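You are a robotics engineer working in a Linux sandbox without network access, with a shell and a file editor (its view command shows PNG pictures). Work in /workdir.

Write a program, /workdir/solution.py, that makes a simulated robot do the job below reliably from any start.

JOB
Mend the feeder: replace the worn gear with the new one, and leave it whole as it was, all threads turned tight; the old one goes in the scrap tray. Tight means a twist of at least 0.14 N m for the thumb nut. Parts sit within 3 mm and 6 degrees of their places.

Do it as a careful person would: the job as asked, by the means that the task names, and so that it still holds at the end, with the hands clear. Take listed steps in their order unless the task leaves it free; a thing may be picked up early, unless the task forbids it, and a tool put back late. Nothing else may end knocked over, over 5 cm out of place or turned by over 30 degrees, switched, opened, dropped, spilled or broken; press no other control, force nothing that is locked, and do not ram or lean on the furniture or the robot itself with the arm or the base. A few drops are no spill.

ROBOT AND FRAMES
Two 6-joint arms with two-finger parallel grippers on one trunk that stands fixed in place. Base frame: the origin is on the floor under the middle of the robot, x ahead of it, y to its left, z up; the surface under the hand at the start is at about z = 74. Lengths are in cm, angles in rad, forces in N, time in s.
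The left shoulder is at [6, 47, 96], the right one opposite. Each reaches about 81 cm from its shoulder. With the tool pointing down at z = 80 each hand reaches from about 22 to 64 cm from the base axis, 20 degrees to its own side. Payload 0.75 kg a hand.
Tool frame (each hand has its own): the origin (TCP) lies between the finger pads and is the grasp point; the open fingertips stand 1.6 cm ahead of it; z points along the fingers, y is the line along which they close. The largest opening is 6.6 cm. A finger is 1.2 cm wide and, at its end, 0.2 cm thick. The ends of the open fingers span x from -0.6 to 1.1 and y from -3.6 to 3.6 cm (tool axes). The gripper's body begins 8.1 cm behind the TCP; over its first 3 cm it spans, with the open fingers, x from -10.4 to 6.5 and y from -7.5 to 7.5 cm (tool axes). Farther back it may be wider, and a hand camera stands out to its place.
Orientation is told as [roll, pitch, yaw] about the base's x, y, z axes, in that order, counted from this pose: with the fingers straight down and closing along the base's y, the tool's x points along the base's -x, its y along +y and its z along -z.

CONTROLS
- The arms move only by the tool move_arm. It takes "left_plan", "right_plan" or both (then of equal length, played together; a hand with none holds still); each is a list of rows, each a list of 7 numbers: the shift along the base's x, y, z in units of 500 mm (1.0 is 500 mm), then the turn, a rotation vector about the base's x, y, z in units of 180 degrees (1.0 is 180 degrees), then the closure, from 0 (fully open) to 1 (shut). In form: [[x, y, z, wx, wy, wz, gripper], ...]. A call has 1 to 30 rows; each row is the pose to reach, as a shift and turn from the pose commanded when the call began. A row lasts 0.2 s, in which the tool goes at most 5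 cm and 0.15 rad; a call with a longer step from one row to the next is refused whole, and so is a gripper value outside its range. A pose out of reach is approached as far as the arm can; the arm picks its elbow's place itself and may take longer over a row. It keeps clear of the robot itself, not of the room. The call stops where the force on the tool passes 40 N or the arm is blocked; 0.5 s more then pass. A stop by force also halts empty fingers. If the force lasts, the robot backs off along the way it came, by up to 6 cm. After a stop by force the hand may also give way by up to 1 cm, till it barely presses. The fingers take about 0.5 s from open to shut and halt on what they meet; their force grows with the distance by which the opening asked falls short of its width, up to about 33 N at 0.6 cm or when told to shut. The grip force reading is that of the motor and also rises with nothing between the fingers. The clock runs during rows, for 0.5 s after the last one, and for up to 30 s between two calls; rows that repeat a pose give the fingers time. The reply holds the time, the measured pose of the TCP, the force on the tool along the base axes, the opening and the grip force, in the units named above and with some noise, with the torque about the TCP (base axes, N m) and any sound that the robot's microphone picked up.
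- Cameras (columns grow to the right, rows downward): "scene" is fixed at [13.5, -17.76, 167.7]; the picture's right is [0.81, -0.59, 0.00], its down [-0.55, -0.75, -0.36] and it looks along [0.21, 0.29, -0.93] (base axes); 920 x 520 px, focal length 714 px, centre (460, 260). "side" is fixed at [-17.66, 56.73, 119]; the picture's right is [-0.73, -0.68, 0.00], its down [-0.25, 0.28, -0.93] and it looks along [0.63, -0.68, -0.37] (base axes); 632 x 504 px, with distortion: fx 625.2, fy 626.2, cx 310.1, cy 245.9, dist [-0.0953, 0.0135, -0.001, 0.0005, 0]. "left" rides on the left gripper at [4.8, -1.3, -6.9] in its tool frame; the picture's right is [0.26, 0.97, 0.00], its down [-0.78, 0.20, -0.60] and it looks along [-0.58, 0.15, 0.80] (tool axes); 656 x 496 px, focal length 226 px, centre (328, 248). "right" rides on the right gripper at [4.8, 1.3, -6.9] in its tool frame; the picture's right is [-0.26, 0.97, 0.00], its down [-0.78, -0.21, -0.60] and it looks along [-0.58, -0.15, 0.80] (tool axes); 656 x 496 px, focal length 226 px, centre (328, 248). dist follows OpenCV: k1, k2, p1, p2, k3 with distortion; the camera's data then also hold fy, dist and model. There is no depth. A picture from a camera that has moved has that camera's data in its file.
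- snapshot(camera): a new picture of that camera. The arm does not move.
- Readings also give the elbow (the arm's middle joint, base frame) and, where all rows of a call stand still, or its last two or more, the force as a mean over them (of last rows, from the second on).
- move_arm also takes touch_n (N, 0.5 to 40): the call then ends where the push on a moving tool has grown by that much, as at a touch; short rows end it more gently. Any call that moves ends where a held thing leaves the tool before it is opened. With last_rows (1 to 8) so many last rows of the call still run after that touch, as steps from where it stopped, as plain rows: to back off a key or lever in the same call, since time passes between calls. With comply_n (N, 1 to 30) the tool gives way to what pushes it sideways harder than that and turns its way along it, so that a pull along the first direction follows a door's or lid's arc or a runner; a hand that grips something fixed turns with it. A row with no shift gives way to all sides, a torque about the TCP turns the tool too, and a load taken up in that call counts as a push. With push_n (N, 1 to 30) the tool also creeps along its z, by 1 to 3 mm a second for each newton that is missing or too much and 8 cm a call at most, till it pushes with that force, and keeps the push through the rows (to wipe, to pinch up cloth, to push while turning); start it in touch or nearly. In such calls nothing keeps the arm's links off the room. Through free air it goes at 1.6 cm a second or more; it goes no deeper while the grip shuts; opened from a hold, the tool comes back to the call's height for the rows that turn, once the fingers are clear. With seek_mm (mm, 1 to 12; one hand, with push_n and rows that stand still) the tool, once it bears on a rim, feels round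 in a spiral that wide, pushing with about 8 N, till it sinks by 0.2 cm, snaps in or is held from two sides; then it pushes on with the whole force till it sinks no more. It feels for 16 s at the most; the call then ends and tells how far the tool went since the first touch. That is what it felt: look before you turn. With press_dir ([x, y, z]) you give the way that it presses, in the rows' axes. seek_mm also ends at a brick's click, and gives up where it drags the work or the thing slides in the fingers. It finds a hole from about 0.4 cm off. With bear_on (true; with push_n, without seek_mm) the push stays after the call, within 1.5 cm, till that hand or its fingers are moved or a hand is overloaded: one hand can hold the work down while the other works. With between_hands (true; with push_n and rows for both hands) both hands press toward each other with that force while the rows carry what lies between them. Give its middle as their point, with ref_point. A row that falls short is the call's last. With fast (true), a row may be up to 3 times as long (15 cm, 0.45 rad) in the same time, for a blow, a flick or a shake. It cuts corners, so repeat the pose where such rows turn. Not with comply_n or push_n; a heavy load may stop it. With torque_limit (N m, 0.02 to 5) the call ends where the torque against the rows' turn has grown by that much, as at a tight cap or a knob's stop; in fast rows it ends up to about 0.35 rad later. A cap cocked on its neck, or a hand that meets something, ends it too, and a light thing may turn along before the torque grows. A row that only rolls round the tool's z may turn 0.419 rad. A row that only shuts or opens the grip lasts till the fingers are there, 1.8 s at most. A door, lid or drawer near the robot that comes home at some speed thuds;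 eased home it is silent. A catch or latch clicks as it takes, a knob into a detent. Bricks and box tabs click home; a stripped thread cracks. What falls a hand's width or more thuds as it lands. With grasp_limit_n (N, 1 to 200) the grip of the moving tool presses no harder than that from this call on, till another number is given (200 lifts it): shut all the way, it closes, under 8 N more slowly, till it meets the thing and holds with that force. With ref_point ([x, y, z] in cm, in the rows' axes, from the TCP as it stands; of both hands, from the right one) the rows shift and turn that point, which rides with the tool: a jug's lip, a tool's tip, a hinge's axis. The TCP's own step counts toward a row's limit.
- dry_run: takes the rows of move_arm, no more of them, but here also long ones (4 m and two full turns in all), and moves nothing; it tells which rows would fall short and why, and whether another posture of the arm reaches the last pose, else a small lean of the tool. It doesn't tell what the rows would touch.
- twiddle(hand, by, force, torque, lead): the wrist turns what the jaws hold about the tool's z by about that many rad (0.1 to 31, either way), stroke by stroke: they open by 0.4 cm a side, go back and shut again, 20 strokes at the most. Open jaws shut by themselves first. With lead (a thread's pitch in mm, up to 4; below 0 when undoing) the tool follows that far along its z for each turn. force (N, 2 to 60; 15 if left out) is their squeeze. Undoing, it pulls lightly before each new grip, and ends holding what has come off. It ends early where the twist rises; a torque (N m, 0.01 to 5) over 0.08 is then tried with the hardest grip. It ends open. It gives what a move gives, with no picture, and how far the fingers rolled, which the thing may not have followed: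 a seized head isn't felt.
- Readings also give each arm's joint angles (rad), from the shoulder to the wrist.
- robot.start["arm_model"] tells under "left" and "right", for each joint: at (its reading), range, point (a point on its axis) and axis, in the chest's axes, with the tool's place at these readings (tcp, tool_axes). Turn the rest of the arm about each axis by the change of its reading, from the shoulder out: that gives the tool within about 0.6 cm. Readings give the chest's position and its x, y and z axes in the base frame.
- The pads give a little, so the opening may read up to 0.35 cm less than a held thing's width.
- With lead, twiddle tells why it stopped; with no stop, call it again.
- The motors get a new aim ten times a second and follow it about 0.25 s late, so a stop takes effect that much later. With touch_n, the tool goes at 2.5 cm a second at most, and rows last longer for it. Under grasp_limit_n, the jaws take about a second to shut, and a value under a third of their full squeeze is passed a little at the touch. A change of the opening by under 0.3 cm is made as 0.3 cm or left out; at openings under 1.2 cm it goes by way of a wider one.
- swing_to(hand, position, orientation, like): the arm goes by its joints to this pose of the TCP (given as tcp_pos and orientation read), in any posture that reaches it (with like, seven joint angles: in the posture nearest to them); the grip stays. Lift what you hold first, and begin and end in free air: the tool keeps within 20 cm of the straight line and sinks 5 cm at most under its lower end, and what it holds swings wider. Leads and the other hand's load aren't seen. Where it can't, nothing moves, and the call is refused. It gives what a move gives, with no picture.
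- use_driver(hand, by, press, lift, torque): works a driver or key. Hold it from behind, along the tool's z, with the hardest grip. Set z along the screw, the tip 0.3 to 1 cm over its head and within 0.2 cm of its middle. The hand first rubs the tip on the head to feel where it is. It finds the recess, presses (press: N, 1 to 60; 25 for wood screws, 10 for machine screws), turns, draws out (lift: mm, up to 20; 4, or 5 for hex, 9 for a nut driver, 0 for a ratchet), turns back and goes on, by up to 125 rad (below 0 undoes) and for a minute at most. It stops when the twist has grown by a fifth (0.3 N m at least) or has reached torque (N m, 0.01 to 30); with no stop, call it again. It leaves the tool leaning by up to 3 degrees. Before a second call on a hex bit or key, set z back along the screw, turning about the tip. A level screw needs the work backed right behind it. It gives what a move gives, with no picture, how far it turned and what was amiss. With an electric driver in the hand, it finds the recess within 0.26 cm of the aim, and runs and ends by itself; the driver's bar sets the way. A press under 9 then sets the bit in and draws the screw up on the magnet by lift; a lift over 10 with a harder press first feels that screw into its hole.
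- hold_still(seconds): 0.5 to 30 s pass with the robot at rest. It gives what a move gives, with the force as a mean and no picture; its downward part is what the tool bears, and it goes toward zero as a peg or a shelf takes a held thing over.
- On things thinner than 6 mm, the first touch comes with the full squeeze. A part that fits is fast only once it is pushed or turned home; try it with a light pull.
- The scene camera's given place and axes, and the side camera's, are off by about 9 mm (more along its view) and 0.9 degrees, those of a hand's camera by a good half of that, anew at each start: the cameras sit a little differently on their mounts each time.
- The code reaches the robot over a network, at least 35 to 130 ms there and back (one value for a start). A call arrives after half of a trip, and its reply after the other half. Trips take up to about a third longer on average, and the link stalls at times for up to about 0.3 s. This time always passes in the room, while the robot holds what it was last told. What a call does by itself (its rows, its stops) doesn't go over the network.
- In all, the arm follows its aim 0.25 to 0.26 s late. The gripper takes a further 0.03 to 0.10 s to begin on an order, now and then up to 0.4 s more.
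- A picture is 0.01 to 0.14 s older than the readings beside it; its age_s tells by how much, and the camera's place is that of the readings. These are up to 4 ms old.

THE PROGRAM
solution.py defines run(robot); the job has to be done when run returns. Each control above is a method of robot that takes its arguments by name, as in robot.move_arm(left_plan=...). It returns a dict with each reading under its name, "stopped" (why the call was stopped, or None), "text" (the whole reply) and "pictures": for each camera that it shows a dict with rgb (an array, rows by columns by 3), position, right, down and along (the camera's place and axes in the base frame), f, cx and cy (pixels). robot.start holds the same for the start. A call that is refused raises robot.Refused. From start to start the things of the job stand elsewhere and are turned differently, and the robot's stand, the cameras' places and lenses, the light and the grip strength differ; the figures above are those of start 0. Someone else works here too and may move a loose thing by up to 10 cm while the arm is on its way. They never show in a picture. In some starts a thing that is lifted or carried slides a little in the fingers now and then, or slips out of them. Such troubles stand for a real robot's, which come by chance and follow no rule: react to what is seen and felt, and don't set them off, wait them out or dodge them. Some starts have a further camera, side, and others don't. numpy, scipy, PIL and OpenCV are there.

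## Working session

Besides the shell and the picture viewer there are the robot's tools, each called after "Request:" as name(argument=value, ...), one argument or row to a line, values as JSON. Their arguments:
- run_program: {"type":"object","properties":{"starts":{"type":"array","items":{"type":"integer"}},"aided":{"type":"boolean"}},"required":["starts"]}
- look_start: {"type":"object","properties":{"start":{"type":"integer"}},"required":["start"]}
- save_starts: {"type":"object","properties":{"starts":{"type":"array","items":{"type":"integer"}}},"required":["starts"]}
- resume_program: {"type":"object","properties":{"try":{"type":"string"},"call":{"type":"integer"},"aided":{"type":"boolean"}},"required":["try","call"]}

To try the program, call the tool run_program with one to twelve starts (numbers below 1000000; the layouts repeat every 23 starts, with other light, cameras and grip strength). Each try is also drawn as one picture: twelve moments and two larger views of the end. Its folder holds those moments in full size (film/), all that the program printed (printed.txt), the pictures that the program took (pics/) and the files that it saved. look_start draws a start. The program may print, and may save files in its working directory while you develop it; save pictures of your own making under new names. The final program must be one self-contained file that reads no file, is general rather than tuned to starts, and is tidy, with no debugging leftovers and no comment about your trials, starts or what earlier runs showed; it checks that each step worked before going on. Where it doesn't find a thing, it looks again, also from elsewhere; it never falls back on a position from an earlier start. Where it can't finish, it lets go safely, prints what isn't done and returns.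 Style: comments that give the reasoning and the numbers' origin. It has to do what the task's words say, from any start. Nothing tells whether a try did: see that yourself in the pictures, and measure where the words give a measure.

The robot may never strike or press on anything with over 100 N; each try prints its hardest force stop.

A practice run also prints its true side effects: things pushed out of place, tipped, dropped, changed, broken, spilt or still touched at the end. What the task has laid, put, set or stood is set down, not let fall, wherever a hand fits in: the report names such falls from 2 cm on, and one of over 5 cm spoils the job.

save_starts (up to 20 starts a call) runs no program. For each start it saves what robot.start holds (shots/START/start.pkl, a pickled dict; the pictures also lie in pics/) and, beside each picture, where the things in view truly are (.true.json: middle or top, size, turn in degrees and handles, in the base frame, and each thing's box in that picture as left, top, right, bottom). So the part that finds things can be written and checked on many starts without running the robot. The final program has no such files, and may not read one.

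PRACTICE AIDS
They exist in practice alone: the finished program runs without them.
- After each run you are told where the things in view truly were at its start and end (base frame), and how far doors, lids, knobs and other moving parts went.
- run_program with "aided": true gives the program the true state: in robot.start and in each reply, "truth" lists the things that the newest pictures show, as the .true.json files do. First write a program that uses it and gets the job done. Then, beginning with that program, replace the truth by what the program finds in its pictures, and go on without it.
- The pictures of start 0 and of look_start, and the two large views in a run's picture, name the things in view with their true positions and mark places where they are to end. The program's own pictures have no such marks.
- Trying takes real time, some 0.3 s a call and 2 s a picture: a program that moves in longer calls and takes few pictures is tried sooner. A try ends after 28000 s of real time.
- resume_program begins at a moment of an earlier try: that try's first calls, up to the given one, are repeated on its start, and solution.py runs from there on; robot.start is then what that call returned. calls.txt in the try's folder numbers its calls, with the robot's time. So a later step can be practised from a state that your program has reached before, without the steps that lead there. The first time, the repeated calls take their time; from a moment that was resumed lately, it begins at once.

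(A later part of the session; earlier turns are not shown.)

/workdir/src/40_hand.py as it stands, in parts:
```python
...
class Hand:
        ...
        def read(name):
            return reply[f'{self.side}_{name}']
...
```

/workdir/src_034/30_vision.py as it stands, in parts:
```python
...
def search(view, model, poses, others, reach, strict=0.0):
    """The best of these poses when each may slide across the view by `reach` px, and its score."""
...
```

View /workdir/v/a1.png

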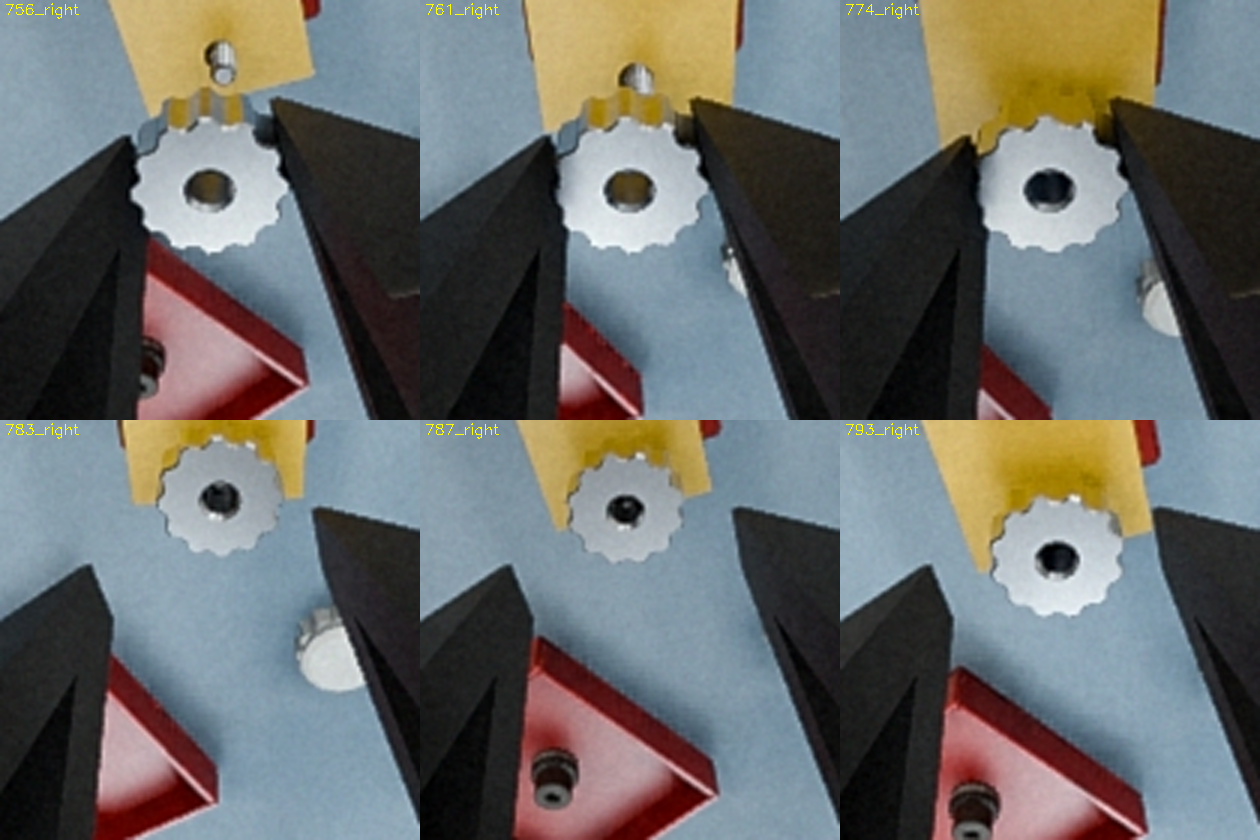

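View /workdir/v/a2.png

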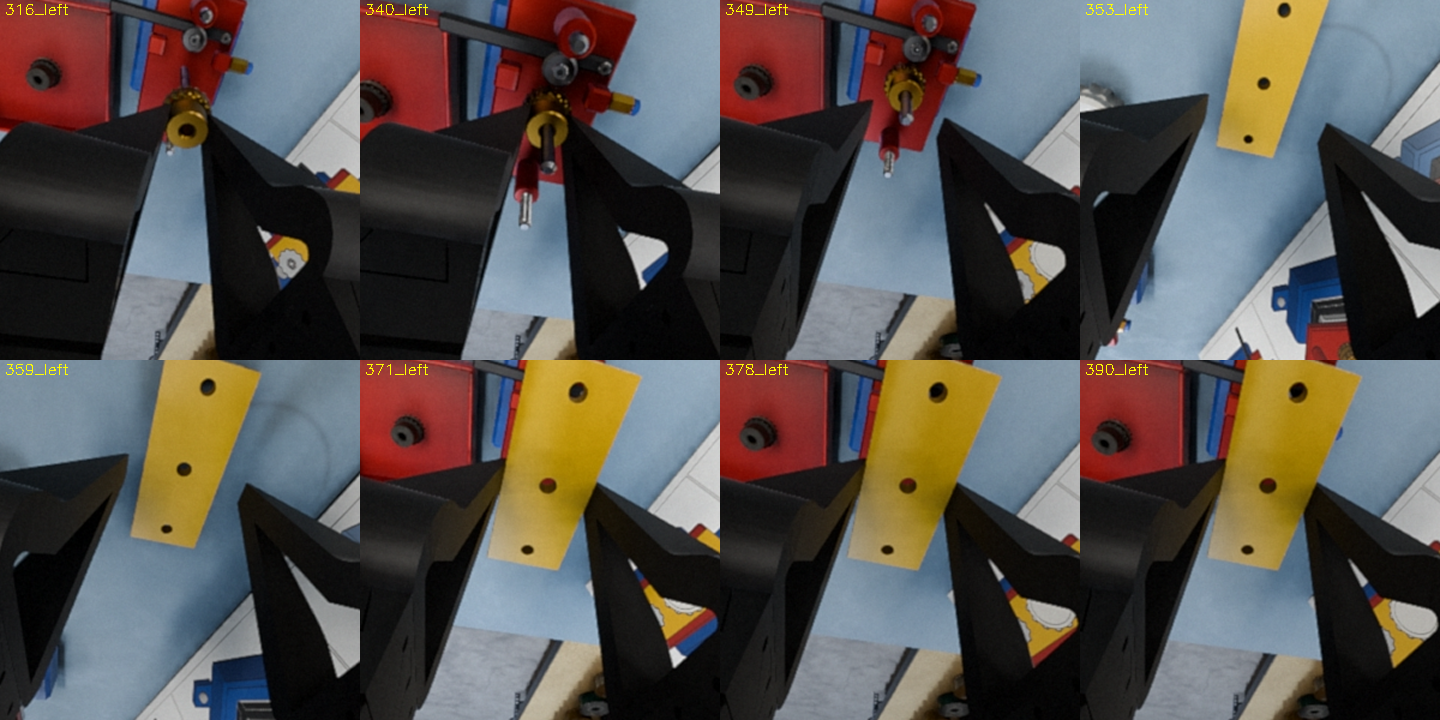

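```bash
cd /workdir; cp solution.py dev/final_034.py; cat > solution.py <<'E'
def run(robot):
    print(robot.start['text'])
    for cam in ('right', 'side'):
        try:
            r = robot.snapshot(camera=cam)
            print([t for t in r.get('truth', []) if t['name'] in ('thumb nut', 'feeder cover')])
        except Exception as e:
            print(e)
E
```

```text
(no output)
```

Request:
resume_program(
  try="034_start2011",
  call=758,
  aided=true,
)

```text
start 2011: the program ran to its end; ended at 894 s after 2 calls; force stops 0; side effects: ff nut is still touched; picture: runs/035_start2011/film.png
truly, at the start (base frame, cm): new gear middle [32.7, 9.4, 75.4], turned -90.0 degrees; feeder cover middle [41.0, 0.0, 81.6], turned -90.0 degrees; thumb nut middle [41.0, -3.3, 82.7], turned -90.0 degrees; feed wheel middle [41.0, 0.0, 83.2], turned -90.0 degrees; worn gear middle [41.0, 0.0, 80.0], turned -90.0 degrees; scrap tray top [33.9, -18.2, 74.4], turned -60.0 degrees; spares dish middle [32.7, 9.4, 74.6], turned -90.0 degrees; scrap tray middle [33.9, -18.2, 75.1], turned -60.0 degrees; blue fuse middle [37.5, 30.2, 75.8], turned -90.0 degrees; terminal block middle [43.0, 30.2, 75.8], turned -90.0 degrees; red fuse middle [37.5, 35.8, 75.8], turned -90.0 degrees; module stand middle [43.0, 33.0, 74.7], turned -90.0 degrees; memory card middle [48.5, 33.0, 76.2], turned -90.0 degrees; terminal block middle [43.0, 35.8, 75.8], turned -90.0 degrees; feeder leaflet middle [63.1, -2.3, 87.3], turned -99.0 degrees
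truly, at the end (base frame, cm): new gear middle [41.0, 0.0, 80.0], turned 20.0 degrees; feeder cover middle [41.0, 0.0, 81.6], turned -90.0 degrees; thumb nut middle [41.0, -3.0, 83.6], turned -149.0 degrees; feed wheel middle [45.2, -13.4, 74.8], turned -91.0 degrees; worn gear middle [33.9, -18.0, 75.4], turned -100.0 degrees; scrap tray top [33.8, -18.4, 74.4], turned -59.0 degrees; spares dish middle [32.6, 9.4, 74.6], turned -90.0 degrees; scrap tray middle [33.8, -18.4, 75.1], turned -59.0 degrees; feeder leaflet middle [63.1, -2.3, 87.3], turned -99.0 degrees; red fuse middle [37.5, 35.8, 75.8], turned -90.0 degrees; fan bridge middle [27.0, 54.0, 74.7], turned -87.0 degrees; terminal block middle [43.0, 35.8, 75.8], turned -90.0 degrees; blue fuse middle [37.5, 30.2, 75.8], turned -90.0 degrees; printer controller middle [43.5, 54.0, 76.5], turned -90.0 degrees; terminal block middle [43.0, 30.2, 75.8], turned -90.0 degrees; module stand middle [43.0, 33.0, 74.7], turned -90.0 degrees
time_s: 893.8
left_tcp_pos: [29.54, 44.49, 100.45]
left_orientation: [-0.019, -0.068, 0.003]
left_wrist_force: [0.1, -0.2, -0.4]
left_wrist_torque: [0.03, 0.0, 0.01]
left_width: 2.78
left_grip_force: 0.1
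left_joint angles: [0.094, -0.435, 0.0, 2.183, 0.012, 1.323, 0.094]
left_elbow: [-1.21, 47.7, 125.7]
right_tcp_pos: [40.95, -3.14, 85.08]
right_orientation: [-0.011, 0.011, -1.963]
right_wrist_force: [2.0, 1.7, -1.7]
right_wrist_torque: [-0.03, 0.1, 0.06]
right_width: 2.06
right_grip_force: 32.7
right_joint angles: [0.894, 0.855, 0.0, 0.92, 0.014, 1.358, 2.854]
right_elbow: [22.6, -26.29, 111.2]
right joints allow a turn about the tool's z of: [0.175, -5.934]
chest position: [-0.0, 0.02, 96.01]
chest axes: [[1.0, 0.0, 0.0], [0.0, 1.0, 0.0], [0.0, 0.0, 1.0]]
[{'name': 'feeder cover', 'centre': [41.0, 0.0, 81.6], 'size': [8.4, 3.4, 0.8], 'yaw': -90.0, 'tilt': 180, 'foot_top_z': [81.2, 82.0]}, {'name': 'thumb nut', 'centre': [41.0, -3.0, 83.6], 'size': [2.2, 2.2, 1.4], 'yaw': -149.0, 'tilt': 0, 'foot_top_z': [82.9, 84.3]}]
[{'name': 'feeder cover', 'centre': [41.0, 0.0, 81.6], 'size': [8.4, 3.4, 0.8], 'yaw': -90.0, 'tilt': 180, 'foot_top_z': [81.2, 82.0]}, {'name': 'thumb nut', 'centre': [41.0, -3.0, 83.6], 'size': [2.2, 2.2, 1.4], 'yaw': -149.0, 'tilt': 0, 'foot_top_z': [82.9, 84.3]}]
```

Request:
resume_program(
  try="034_start2011",
  call=752,
  aided=true,
)

```text
start 2011: the program ran to its end; ended at 887 s after 2 calls; force stops 0; side effects: ff nut is still touched; picture: runs/036_start2011/film.png
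truly, at the start (base frame, cm): new gear middle [32.7, 9.4, 75.4], turned -90.0 degrees; feeder cover middle [41.0, 0.0, 81.6], turned -90.0 degrees; thumb nut middle [41.0, -3.3, 82.7], turned -90.0 degrees; feed wheel middle [41.0, 0.0, 83.2], turned -90.0 degrees; worn gear middle [41.0, 0.0, 80.0], turned -90.0 degrees; scrap tray top [33.9, -18.2, 74.4], turned -60.0 degrees; spares dish middle [32.7, 9.4, 74.6], turned -90.0 degrees; scrap tray middle [33.9, -18.2, 75.1], turned -60.0 degrees; blue fuse middle [37.5, 30.2, 75.8], turned -90.0 degrees; terminal block middle [43.0, 30.2, 75.8], turned -90.0 degrees; red fuse middle [37.5, 35.8, 75.8], turned -90.0 degrees; module stand middle [43.0, 33.0, 74.7], turned -90.0 degrees; memory card middle [48.5, 33.0, 76.2], turned -90.0 degrees; terminal block middle [43.0, 35.8, 75.8], turned -90.0 degrees; feeder leaflet middle [63.1, -2.3, 87.3], turned -99.0 degrees
truly, at the end (base frame, cm): new gear middle [41.0, 0.0, 80.0], turned 20.0 degrees; feeder cover middle [41.0, 0.0, 81.6], turned -90.0 degrees; thumb nut middle [41.0, -3.3, 83.3], turned 178.0 degrees; feed wheel middle [45.2, -13.4, 74.8], turned -91.0 degrees; worn gear middle [33.9, -18.0, 75.4], turned -100.0 degrees; scrap tray top [33.8, -18.4, 74.4], turned -59.0 degrees; spares dish middle [32.6, 9.4, 74.6], turned -90.0 degrees; scrap tray middle [33.8, -18.4, 75.1], turned -59.0 degrees; feeder leaflet middle [63.1, -2.3, 87.3], turned -99.0 degrees; red fuse middle [37.5, 35.8, 75.8], turned -90.0 degrees; fan bridge middle [27.0, 54.0, 74.7], turned -87.0 degrees; terminal block middle [43.0, 35.8, 75.8], turned -90.0 degrees; blue fuse middle [37.5, 30.2, 75.8], turned -90.0 degrees; printer controller middle [43.5, 54.0, 76.5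], turned -90.0 degrees; terminal block middle [43.0, 30.2, 75.8], turned -90.0 degrees; module stand middle [43.0, 33.0, 74.7], turned -90.0 degrees
time_s: 886.8
left_tcp_pos: [29.54, 44.49, 100.45]
left_orientation: [-0.019, -0.068, 0.003]
left_wrist_force: [0.1, -0.2, -0.4]
left_mean force: [0.24, 0.02, 0.04]
left_wrist_torque: [0.02, -0.02, 0.0]
left_width: 2.78
left_grip_force: 0.0
left_joint angles: [0.094, -0.435, 0.0, 2.183, 0.012, 1.323, 0.094]
left_elbow: [-1.19, 47.71, 125.71]
right_tcp_pos: [40.86, -3.39, 84.78]
right_orientation: [-0.012, -0.009, -2.554]
right_wrist_force: [-1.4, -1.7, 0.3]
right_mean force: [-0.62, -1.07, -0.9]
right_wrist_torque: [0.05, -0.1, 0.02]
right_width: 2.06
right_grip_force: 33.9
right_joint angles: [0.892, 0.857, 0.0, 0.927, 0.014, 1.36, -2.841]
right_elbow: [22.69, -26.31, 111.1]
right joints allow a turn about the tool's z of: [5.76, -0.175]
chest position: [-0.0, 0.02, 96.01]
chest axes: [[1.0, 0.0, 0.0], [0.0, 1.0, 0.0], [0.0, 0.0, 1.0]]
[{'name': 'feeder cover', 'centre': [41.0, 0.0, 81.6], 'size': [8.4, 3.4, 0.8], 'yaw': -90.0, 'tilt': 180, 'foot_top_z': [81.2, 82.0]}, {'name': 'thumb nut', 'centre': [41.0, -3.3, 83.3], 'size': [2.2, 2.2, 1.4], 'yaw': 178.0, 'tilt': 0, 'foot_top_z': [82.6, 84.0]}]
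[{'name': 'feeder cover', 'centre': [41.0, 0.0, 81.6], 'size': [8.4, 3.4, 0.8], 'yaw': -90.0, 'tilt': 180, 'foot_top_z': [81.2, 82.0]}, {'name': 'thumb nut', 'centre': [41.0, -3.3, 83.3], 'size': [2.2, 2.2, 1.4], 'yaw': 178.0, 'tilt': 0, 'foot_top_z': [82.6, 84.0]}]
```

```bash
cd /workdir; python3 - <<'E'
import glob,re
for run in sorted(glob.glob('runs/02[5-9]_*')+glob.glob('runs/03[0-3]_*')):
    L=open(run+'/log.txt').read().split('\n')
    i=[k for k,l in enumerate(L) if l.startswith('MOVE fasten nut')]
    if not i: continue
    L=L[i[0]:]
    j=[k for k,l in enumerate(L) if l.startswith('shut')][0]
    sh=L[j]; S=[l for l in L[j+1:j+8] if l.startswith('  screw')]
    pre=[l for l in L[:j] if l.startswith('   step')][-1]
    z=lambda l: re.search(r'p \[(.*?)\]',l).group(1).split()[2]
    print(run[5:],'pre',z(pre),'shut',z(sh),re.search(r'off \[.*?\]',sh).group(0),re.search(r'B \S+',sh).group(0),re.search(r'lead \[.*?\]',sh).group(0),'| z',' '.join(l.split()[-1] for l in S),'| B',' '.join(l.split()[-3] for l in S))
E
```

```text
025_start1036 pre 8.83 shut 8.84 off [-0.04  0.02] B -2.7 lead [  2 -52  11   1 -14   6] | z 8.86 8.88 8.91 8.89 8.89 8.94 | B -1.5 -1.6 -1.8 -4.3 -2.4 0.1
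025_start1037 pre 8.88 shut 8.86 off [0.01 0.1 ] B 1.9 lead [-2 -9 -2  0  0 -6] | z 8.84 8.83 8.81 8.79 8.76 8.76 | B 2.7 2.5 3.7 3.4 5.4 3.5
025_start1038 pre 8.94 shut 8.89 off [ 0.06 -0.04] B 2.9 lead [ -3 -10   0   1   3  -4] | z 8.86 8.84 8.81 8.80 8.79 8.79 | B 3.1 6.0 6.1 3.9 0.4 1.3
025_start1039 pre 8.94 shut 8.94 off [ 0.18 -0.12] B 3.2 lead [ 6 -8 -6  3  3 -1] | z 8.93 8.90 8.88 8.87 8.86 8.85 | B 2.2 6.4 2.4 3.5 1.1 3.2
025_start1040 pre 8.94 shut 8.87 off [-0.01  0.06] B 4.1 lead [  2 -13  -3  -1  -1   4] | z 8.86 8.84 8.83 8.81 8.80 8.79 | B 4.8 5.7 5.3 4.1 3.5 5.0
025_start1042 pre 9. shut 8.99 off [ 0.   -0.05] B 3.2 lead [ -4 -12  -3  -1  -1   3] | z 8.98 8.97 8.95 8.95 8.95 8.94 | B 1.7 1.7 2.9 1.3 1.9 0.2
025_start1043 pre 8.95 shut 8.94 off [ 0.14 -0.02] B 2.2 lead [  2 -13  -6   3   3   5] | z 8.94 8.92 8.89 8.93 8.88 8.87 | B 1.6 4.4 3.6 1.9 2.6 1.2
025_start1044 pre 8.93 shut 8.91 off [-0.02 -0.01] B 2.5 lead [ -2  -8 -12   0   5   1] | z 8.91 8.89 8.89 8.89 8.88 8.90 | B 3.1 3.8 4.0 5.3 3.3 3.0
025_start1045 pre 9. shut 8.99 off [ 0.05 -0.06] B 3.7 lead [ 3 -8 -5  0 -1  6] | z 8.98 8.96 8.95 8.92 8.91 8.90 | B 4.0 4.5 1.9 7.5 3.8 4.1
025_start1046 pre 8.98 shut 8.92 off [-0.    0.07] B 3.1 lead [  0 -11  -6   2  -1   0] | z 8.91 8.90 8.89 8.86 8.84 8.83 | B 2.9 0.9 1.5 2.1 2.2 2.7
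027_start1050 pre 8.85 shut 8.84 off [-0.04  0.04] B 2.6 lead [ 0 -8 -3  0 -1 -2] | z 8.82 8.81 8.80 8.78 8.77 8.76 | B 5.4 6.0 3.6 3.7 2.2 4.1
027_start1052 pre 8.87 shut 8.85 off [0.03 0.07] B 2.4 lead [  2 -14   2   2  -4  -1] | z 8.82 8.80 8.77 8.75 8.74 8.73 | B 2.9 3.1 4.3 4.5 1.6 2.0
027_start1053 pre 9.05 shut 9.05 off [-0.05  0.02] B 2.8 lead [ -1 -10  -8   0  -1   2] | z 9.04 9.02 9.01 9.00 8.98 8.98 | B 2.2 4.9 4.3 5.6 4.6 2.7
028_start1055 pre 8.82 shut 8.86 off [-0.02  0.15] B -1.2 lead [ -1 -35 -14  -1   1  -1] | z 8.85 8.84 8.83 8.83 8.82 8.82 | B -1.8 -2.3 -2.5 -1.6 -1.5 -1.7
028_start1056 pre 8.85 shut 8.73 off [ 0.04 -0.01] B 1.3 lead [  2 -15 -17  -1   9   1] | z 8.71 8.71 8.71 8.70 8.68 8.68 | B 4.5 0.7 2.0 2.7 4.1 -0.7
028_start1057 pre 8.96 shut 8.84 off [-0.11  0.1 ] B 2.4 lead [ -3 -12  -6   3  -4  -2] | z 8.81 8.79 8.80 8.78 8.77 8.76 | B 3.9 6.7 1.3 4.1 3.3 2.4
028_start1058 pre 9.05 shut 9.01 off [-0.04 -0.07] B 4.4 lead [-4 -9 -3  1 -2  0] | z 8.97 8.99 8.98 8.94 8.94 8.91 | B 6.8 7.9 5.6 5.6 4.8 2.9
028_start1059 pre 9.07 shut 9.22 off [0.02 0.  ] B -2.1 lead [ -4 -29 -26  -1   8  -1] | z 9.22 9.23 9.28 9.28 9.28 9.27 | B -1.1 -0.8 0.4 -1.6 -0.7 -1.1
028_start1060 pre 8.99 shut 8.94 off [-0.02  0.1 ] B 2.9 lead [-3 -7 -8  0  0 -1] | z 8.93 8.91 8.90 8.89 8.87 8.86 | B 4.5 4.8 5.1 3.2 2.6 3.0
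028_start1061 pre 8.92 shut 8.8 off [-0.11  0.05] B 2.9 lead [  0 -11  -6   0  -1   0] | z 8.79 8.77 8.75 8.74 8.71 8.70 | B 2.2 2.1 1.9 1.9 2.4 1.2
028_start1062 pre 8.88 shut 8.88 off [ 0.02 -0.03] B 1.9 lead [  0 -12 -14   1   3   1] | z 8.88 8.86 8.86 8.82 8.81 8.82 | B 2.6 2.5 4.7 3.7 3.3 1.7
028_start1063 pre 9.07 shut 9.31 off [-0.09  0.03] B 0.3 lead [ -3 -33  -2  -1 -11  -5] | z 9.20 9.18 9.16 9.15 9.16 9.16 | B -0.2 -1.8 0.4 1.8 0.4 -0.6
028_start1064 pre 9.12 shut 9.12 off [-0.08 -0.08] B -1.5 lead [ -4 -38  -2  -3  -8   0] | z 9.09 9.10 9.08 9.08 9.09 9.07 | B -1.0 1.2 -0.8 -1.2 1.2 -1.1
028_start1065 pre 8.88 shut 8.86 off [ 0.05 -0.01] B 3.7 lead [  0 -13   3   2  -3   2] | z 8.85 8.83 8.82 8.81 8.80 8.79 | B 4.0 4.3 2.7 1.7 2.5 2.6
028_start1066 pre 9.09 shut 9.05 off [ 0.09 -0.06] B 2.3 lead [ -2 -15  -3  -1  -4   4] | z 9.03 9.02 9.00 9.00 9.02 9.01 | B 3.1 1.6 5.1 2.4 2.8 2.4
029_start1069 pre 8.84 shut 8.8 off [-0.01 -0.03] B 3.7 lead [ -4 -13  -1   1   0  -4] | z 8.79 8.77 8.76 8.75 8.77 8.76 | B 3.4 2.9 3.6 1.4 2.0 3.3
029_start1070 pre 8.97 shut 8.95 off [-0.02 -0.04] B 2.2 lead [ -3 -10  -7   0   2   0] | z 8.95 8.93 8.88 8.88 8.88 8.84 | B 5.4 4.5 5.7 4.6 3.7 3.4
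029_start1071 pre 8.96 shut 8.97 off [ 0.04 -0.05] B 0.8 lead [  2 -13 -18   3   5   5] | z 8.96 8.95 8.94 8.93 8.92 8.91 | B 1.3 0.8 -0.2 -0.2 2.0 0.9
029_start1074 pre 8.91 shut 8.9 off [-0.08 -0.08] B 2.2 lead [  1 -11  -6  -1   0   7] | z 8.88 8.88 8.88 8.86 8.83 8.84 | B 1.7 1.5 0.3 1.4 2.5 3.3
030_start1068 pre 8.94 shut 8.92 off [0.01 0.03] B 3.6 lead [ 1 -9 -8 -1  2  3] | z 8.91 8.90 8.88 8.85 8.84 8.83 | B 4.0 4.3 4.5 4.5 3.4 4.6
030_start1075 pre 9.11 shut 9.1 off [ 0.02 -0.11] B 1.0 lead [ -2 -12 -11  -1   0   2] | z 9.07 9.07 9.07 9.05 9.02 9.03 | B 4.8 5.3 5.6 2.5 1.3 1.5
030_start1076 pre 8.82 shut 8.92 off [-0.08  0.08] B 2.0 lead [ -3 -13 -15  -2   0   2] | z 8.88 8.87 8.86 8.85 8.82 8.82 | B 2.5 1.9 2.8 0.7 4.8 1.0
030_start1077 pre 9.07 shut 9.06 off [ 0.06 -0.12] B 3.9 lead [ -3 -11  -6  -2   4  -3] | z 9.03 9.03 9.02 9.01 8.98 8.98 | B 4.9 4.6 6.4 1.7 3.8 0.6
031_start1078 pre 9.08 shut 9.11 off [-0.08  0.01] B -1.2 lead [ -3 -33 -14   2   0   0] | z 9.10 9.09 9.09 9.10 9.09 9.08 | B -1.3 -2.3 -0.8 -0.3 0.6 -0.1
031_start1079 pre 9.06 shut 8.96 off [-0.05 -0.  ] B 2.7 lead [ -2 -21   3  -2 -14  -2] | z 8.94 8.92 8.88 8.85 8.83 8.83 | B 2.0 2.7 6.8 2.7 2.9 1.7
031_start1080 pre 8.82 shut 8.81 off [ 0.03 -0.02] B 2.8 lead [ -2 -13 -10  -2  -1   1] | z 8.79 8.77 8.76 8.74 8.69 8.68 | B 3.2 3.3 3.5 2.9 2.7 2.3
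031_start1081 pre 9.1 shut 9.07 off [-0.03 -0.09] B 4.0 lead [ -3  -9 -10   1  -1  -1] | z 9.05 9.02 9.01 8.97 8.97 8.97 | B 6.0 5.2 5.9 7.3 4.0 5.3
031_start1082 pre 9.06 shut 9.05 off [0.05 0.  ] B 3.2 lead [ -1 -10  -9  -2   5  -4] | z 9.02 9.01 8.94 8.91 8.90 8.90 | B 5.8 2.1 3.0 2.9 1.4 0.9
031_start1083 pre 9.08 shut 9.04 off [-0.01 -0.02] B 4.0 lead [-3 -6 -8 -1  7 -2] | z 9.05 9.05 9.03 9.03 8.99 8.98 | B 4.6 5.3 4.6 2.2 2.4 3.4
031_start1084 pre 9.08 shut 9.04 off [ 0.02 -0.05] B 4.4 lead [-3 -9 -3  2  0 -5] | z 9.02 8.97 8.97 8.94 8.95 8.92 | B 4.9 4.9 6.8 5.1 2.0 3.9
031_start1085 pre 8.84 shut 8.83 off [0.05 0.02] B 3.4 lead [  1 -17   6   0  -6   5] | z 8.82 8.81 8.79 8.77 8.75 8.75 | B 6.2 4.3 5.1 3.5 0.7 0.5
031_start1086 pre 8.86 shut 8.86 off [0.08 0.11] B 3.3 lead [  4  -9 -10   0   3  -3] | z 8.85 8.83 8.81 8.79 8.78 8.77 | B 2.4 3.2 3.8 5.8 3.9 2.5
031_start1087 pre 9.04 shut 9.04 off [ 0.02 -0.08] B 1.6 lead [ -3 -13 -10   0   0  -4] | z 9.00 8.97 8.94 8.94 8.92 8.90 | B 3.0 5.3 6.2 4.0 3.2 2.7
031_start1088 pre 9.02 shut 9.01 off [ 0.08 -0.08] B 3.4 lead [ -2 -11  -7   3   2   2] | z 9.00 8.97 8.96 8.95 8.93 8.92 | B 3.0 1.4 1.4 1.6 3.5 4.8
031_start1089 pre 9.03 shut 9.01 off [ 0.04 -0.11] B 1.4 lead [  3 -17  -1   0  -1  -3] | z 8.96 8.95 8.93 8.91 8.90 8.90 | B 3.6 2.9 2.6 1.3 1.7 1.4
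032_start1090 pre 8.83 shut 8.81 off [-0.01 -0.05] B 3.4 lead [ -4 -17   5   0  -9   0] | z 8.79 8.77 8.75 8.75 8.73 8.70 | B 4.8 5.1 6.0 4.0 4.4 2.1
032_start1105 pre 9.08 shut 9.06 off [ 0.08 -0.06] B 2.0 lead [ -3 -12 -12   1   5   2] | z 9.01 9.00 8.91 8.86 8.85 8.86 | B 2.0 3.8 5.5 0.9 1.1 3.4
032_start1111 pre 9.06 shut 9.05 off [0.1  0.01] B 2.9 lead [  2 -12  -6   3   1   0] | z 9.05 9.02 9.01 8.99 8.97 8.98 | B 3.0 6.7 7.7 3.7 2.9 0.7
033_start1112 pre 8.83 shut 8.78 off [ 0.01 -0.09] B 3.2 lead [  3  -2 -21  -1  13  -1] | z 8.78 8.77 8.77 8.75 8.72 8.71 | B 2.6 -0.4 1.1 1.3 3.2 3.5
033_start1113 pre 8.91 shut 8.84 off [-0.03  0.07] B 2.5 lead [ -2  -7 -18   5  11  -3] | z 8.82 8.82 8.82 8.79 8.79 8.78 | B 2.1 1.0 1.3 1.4 1.0 0.7
```

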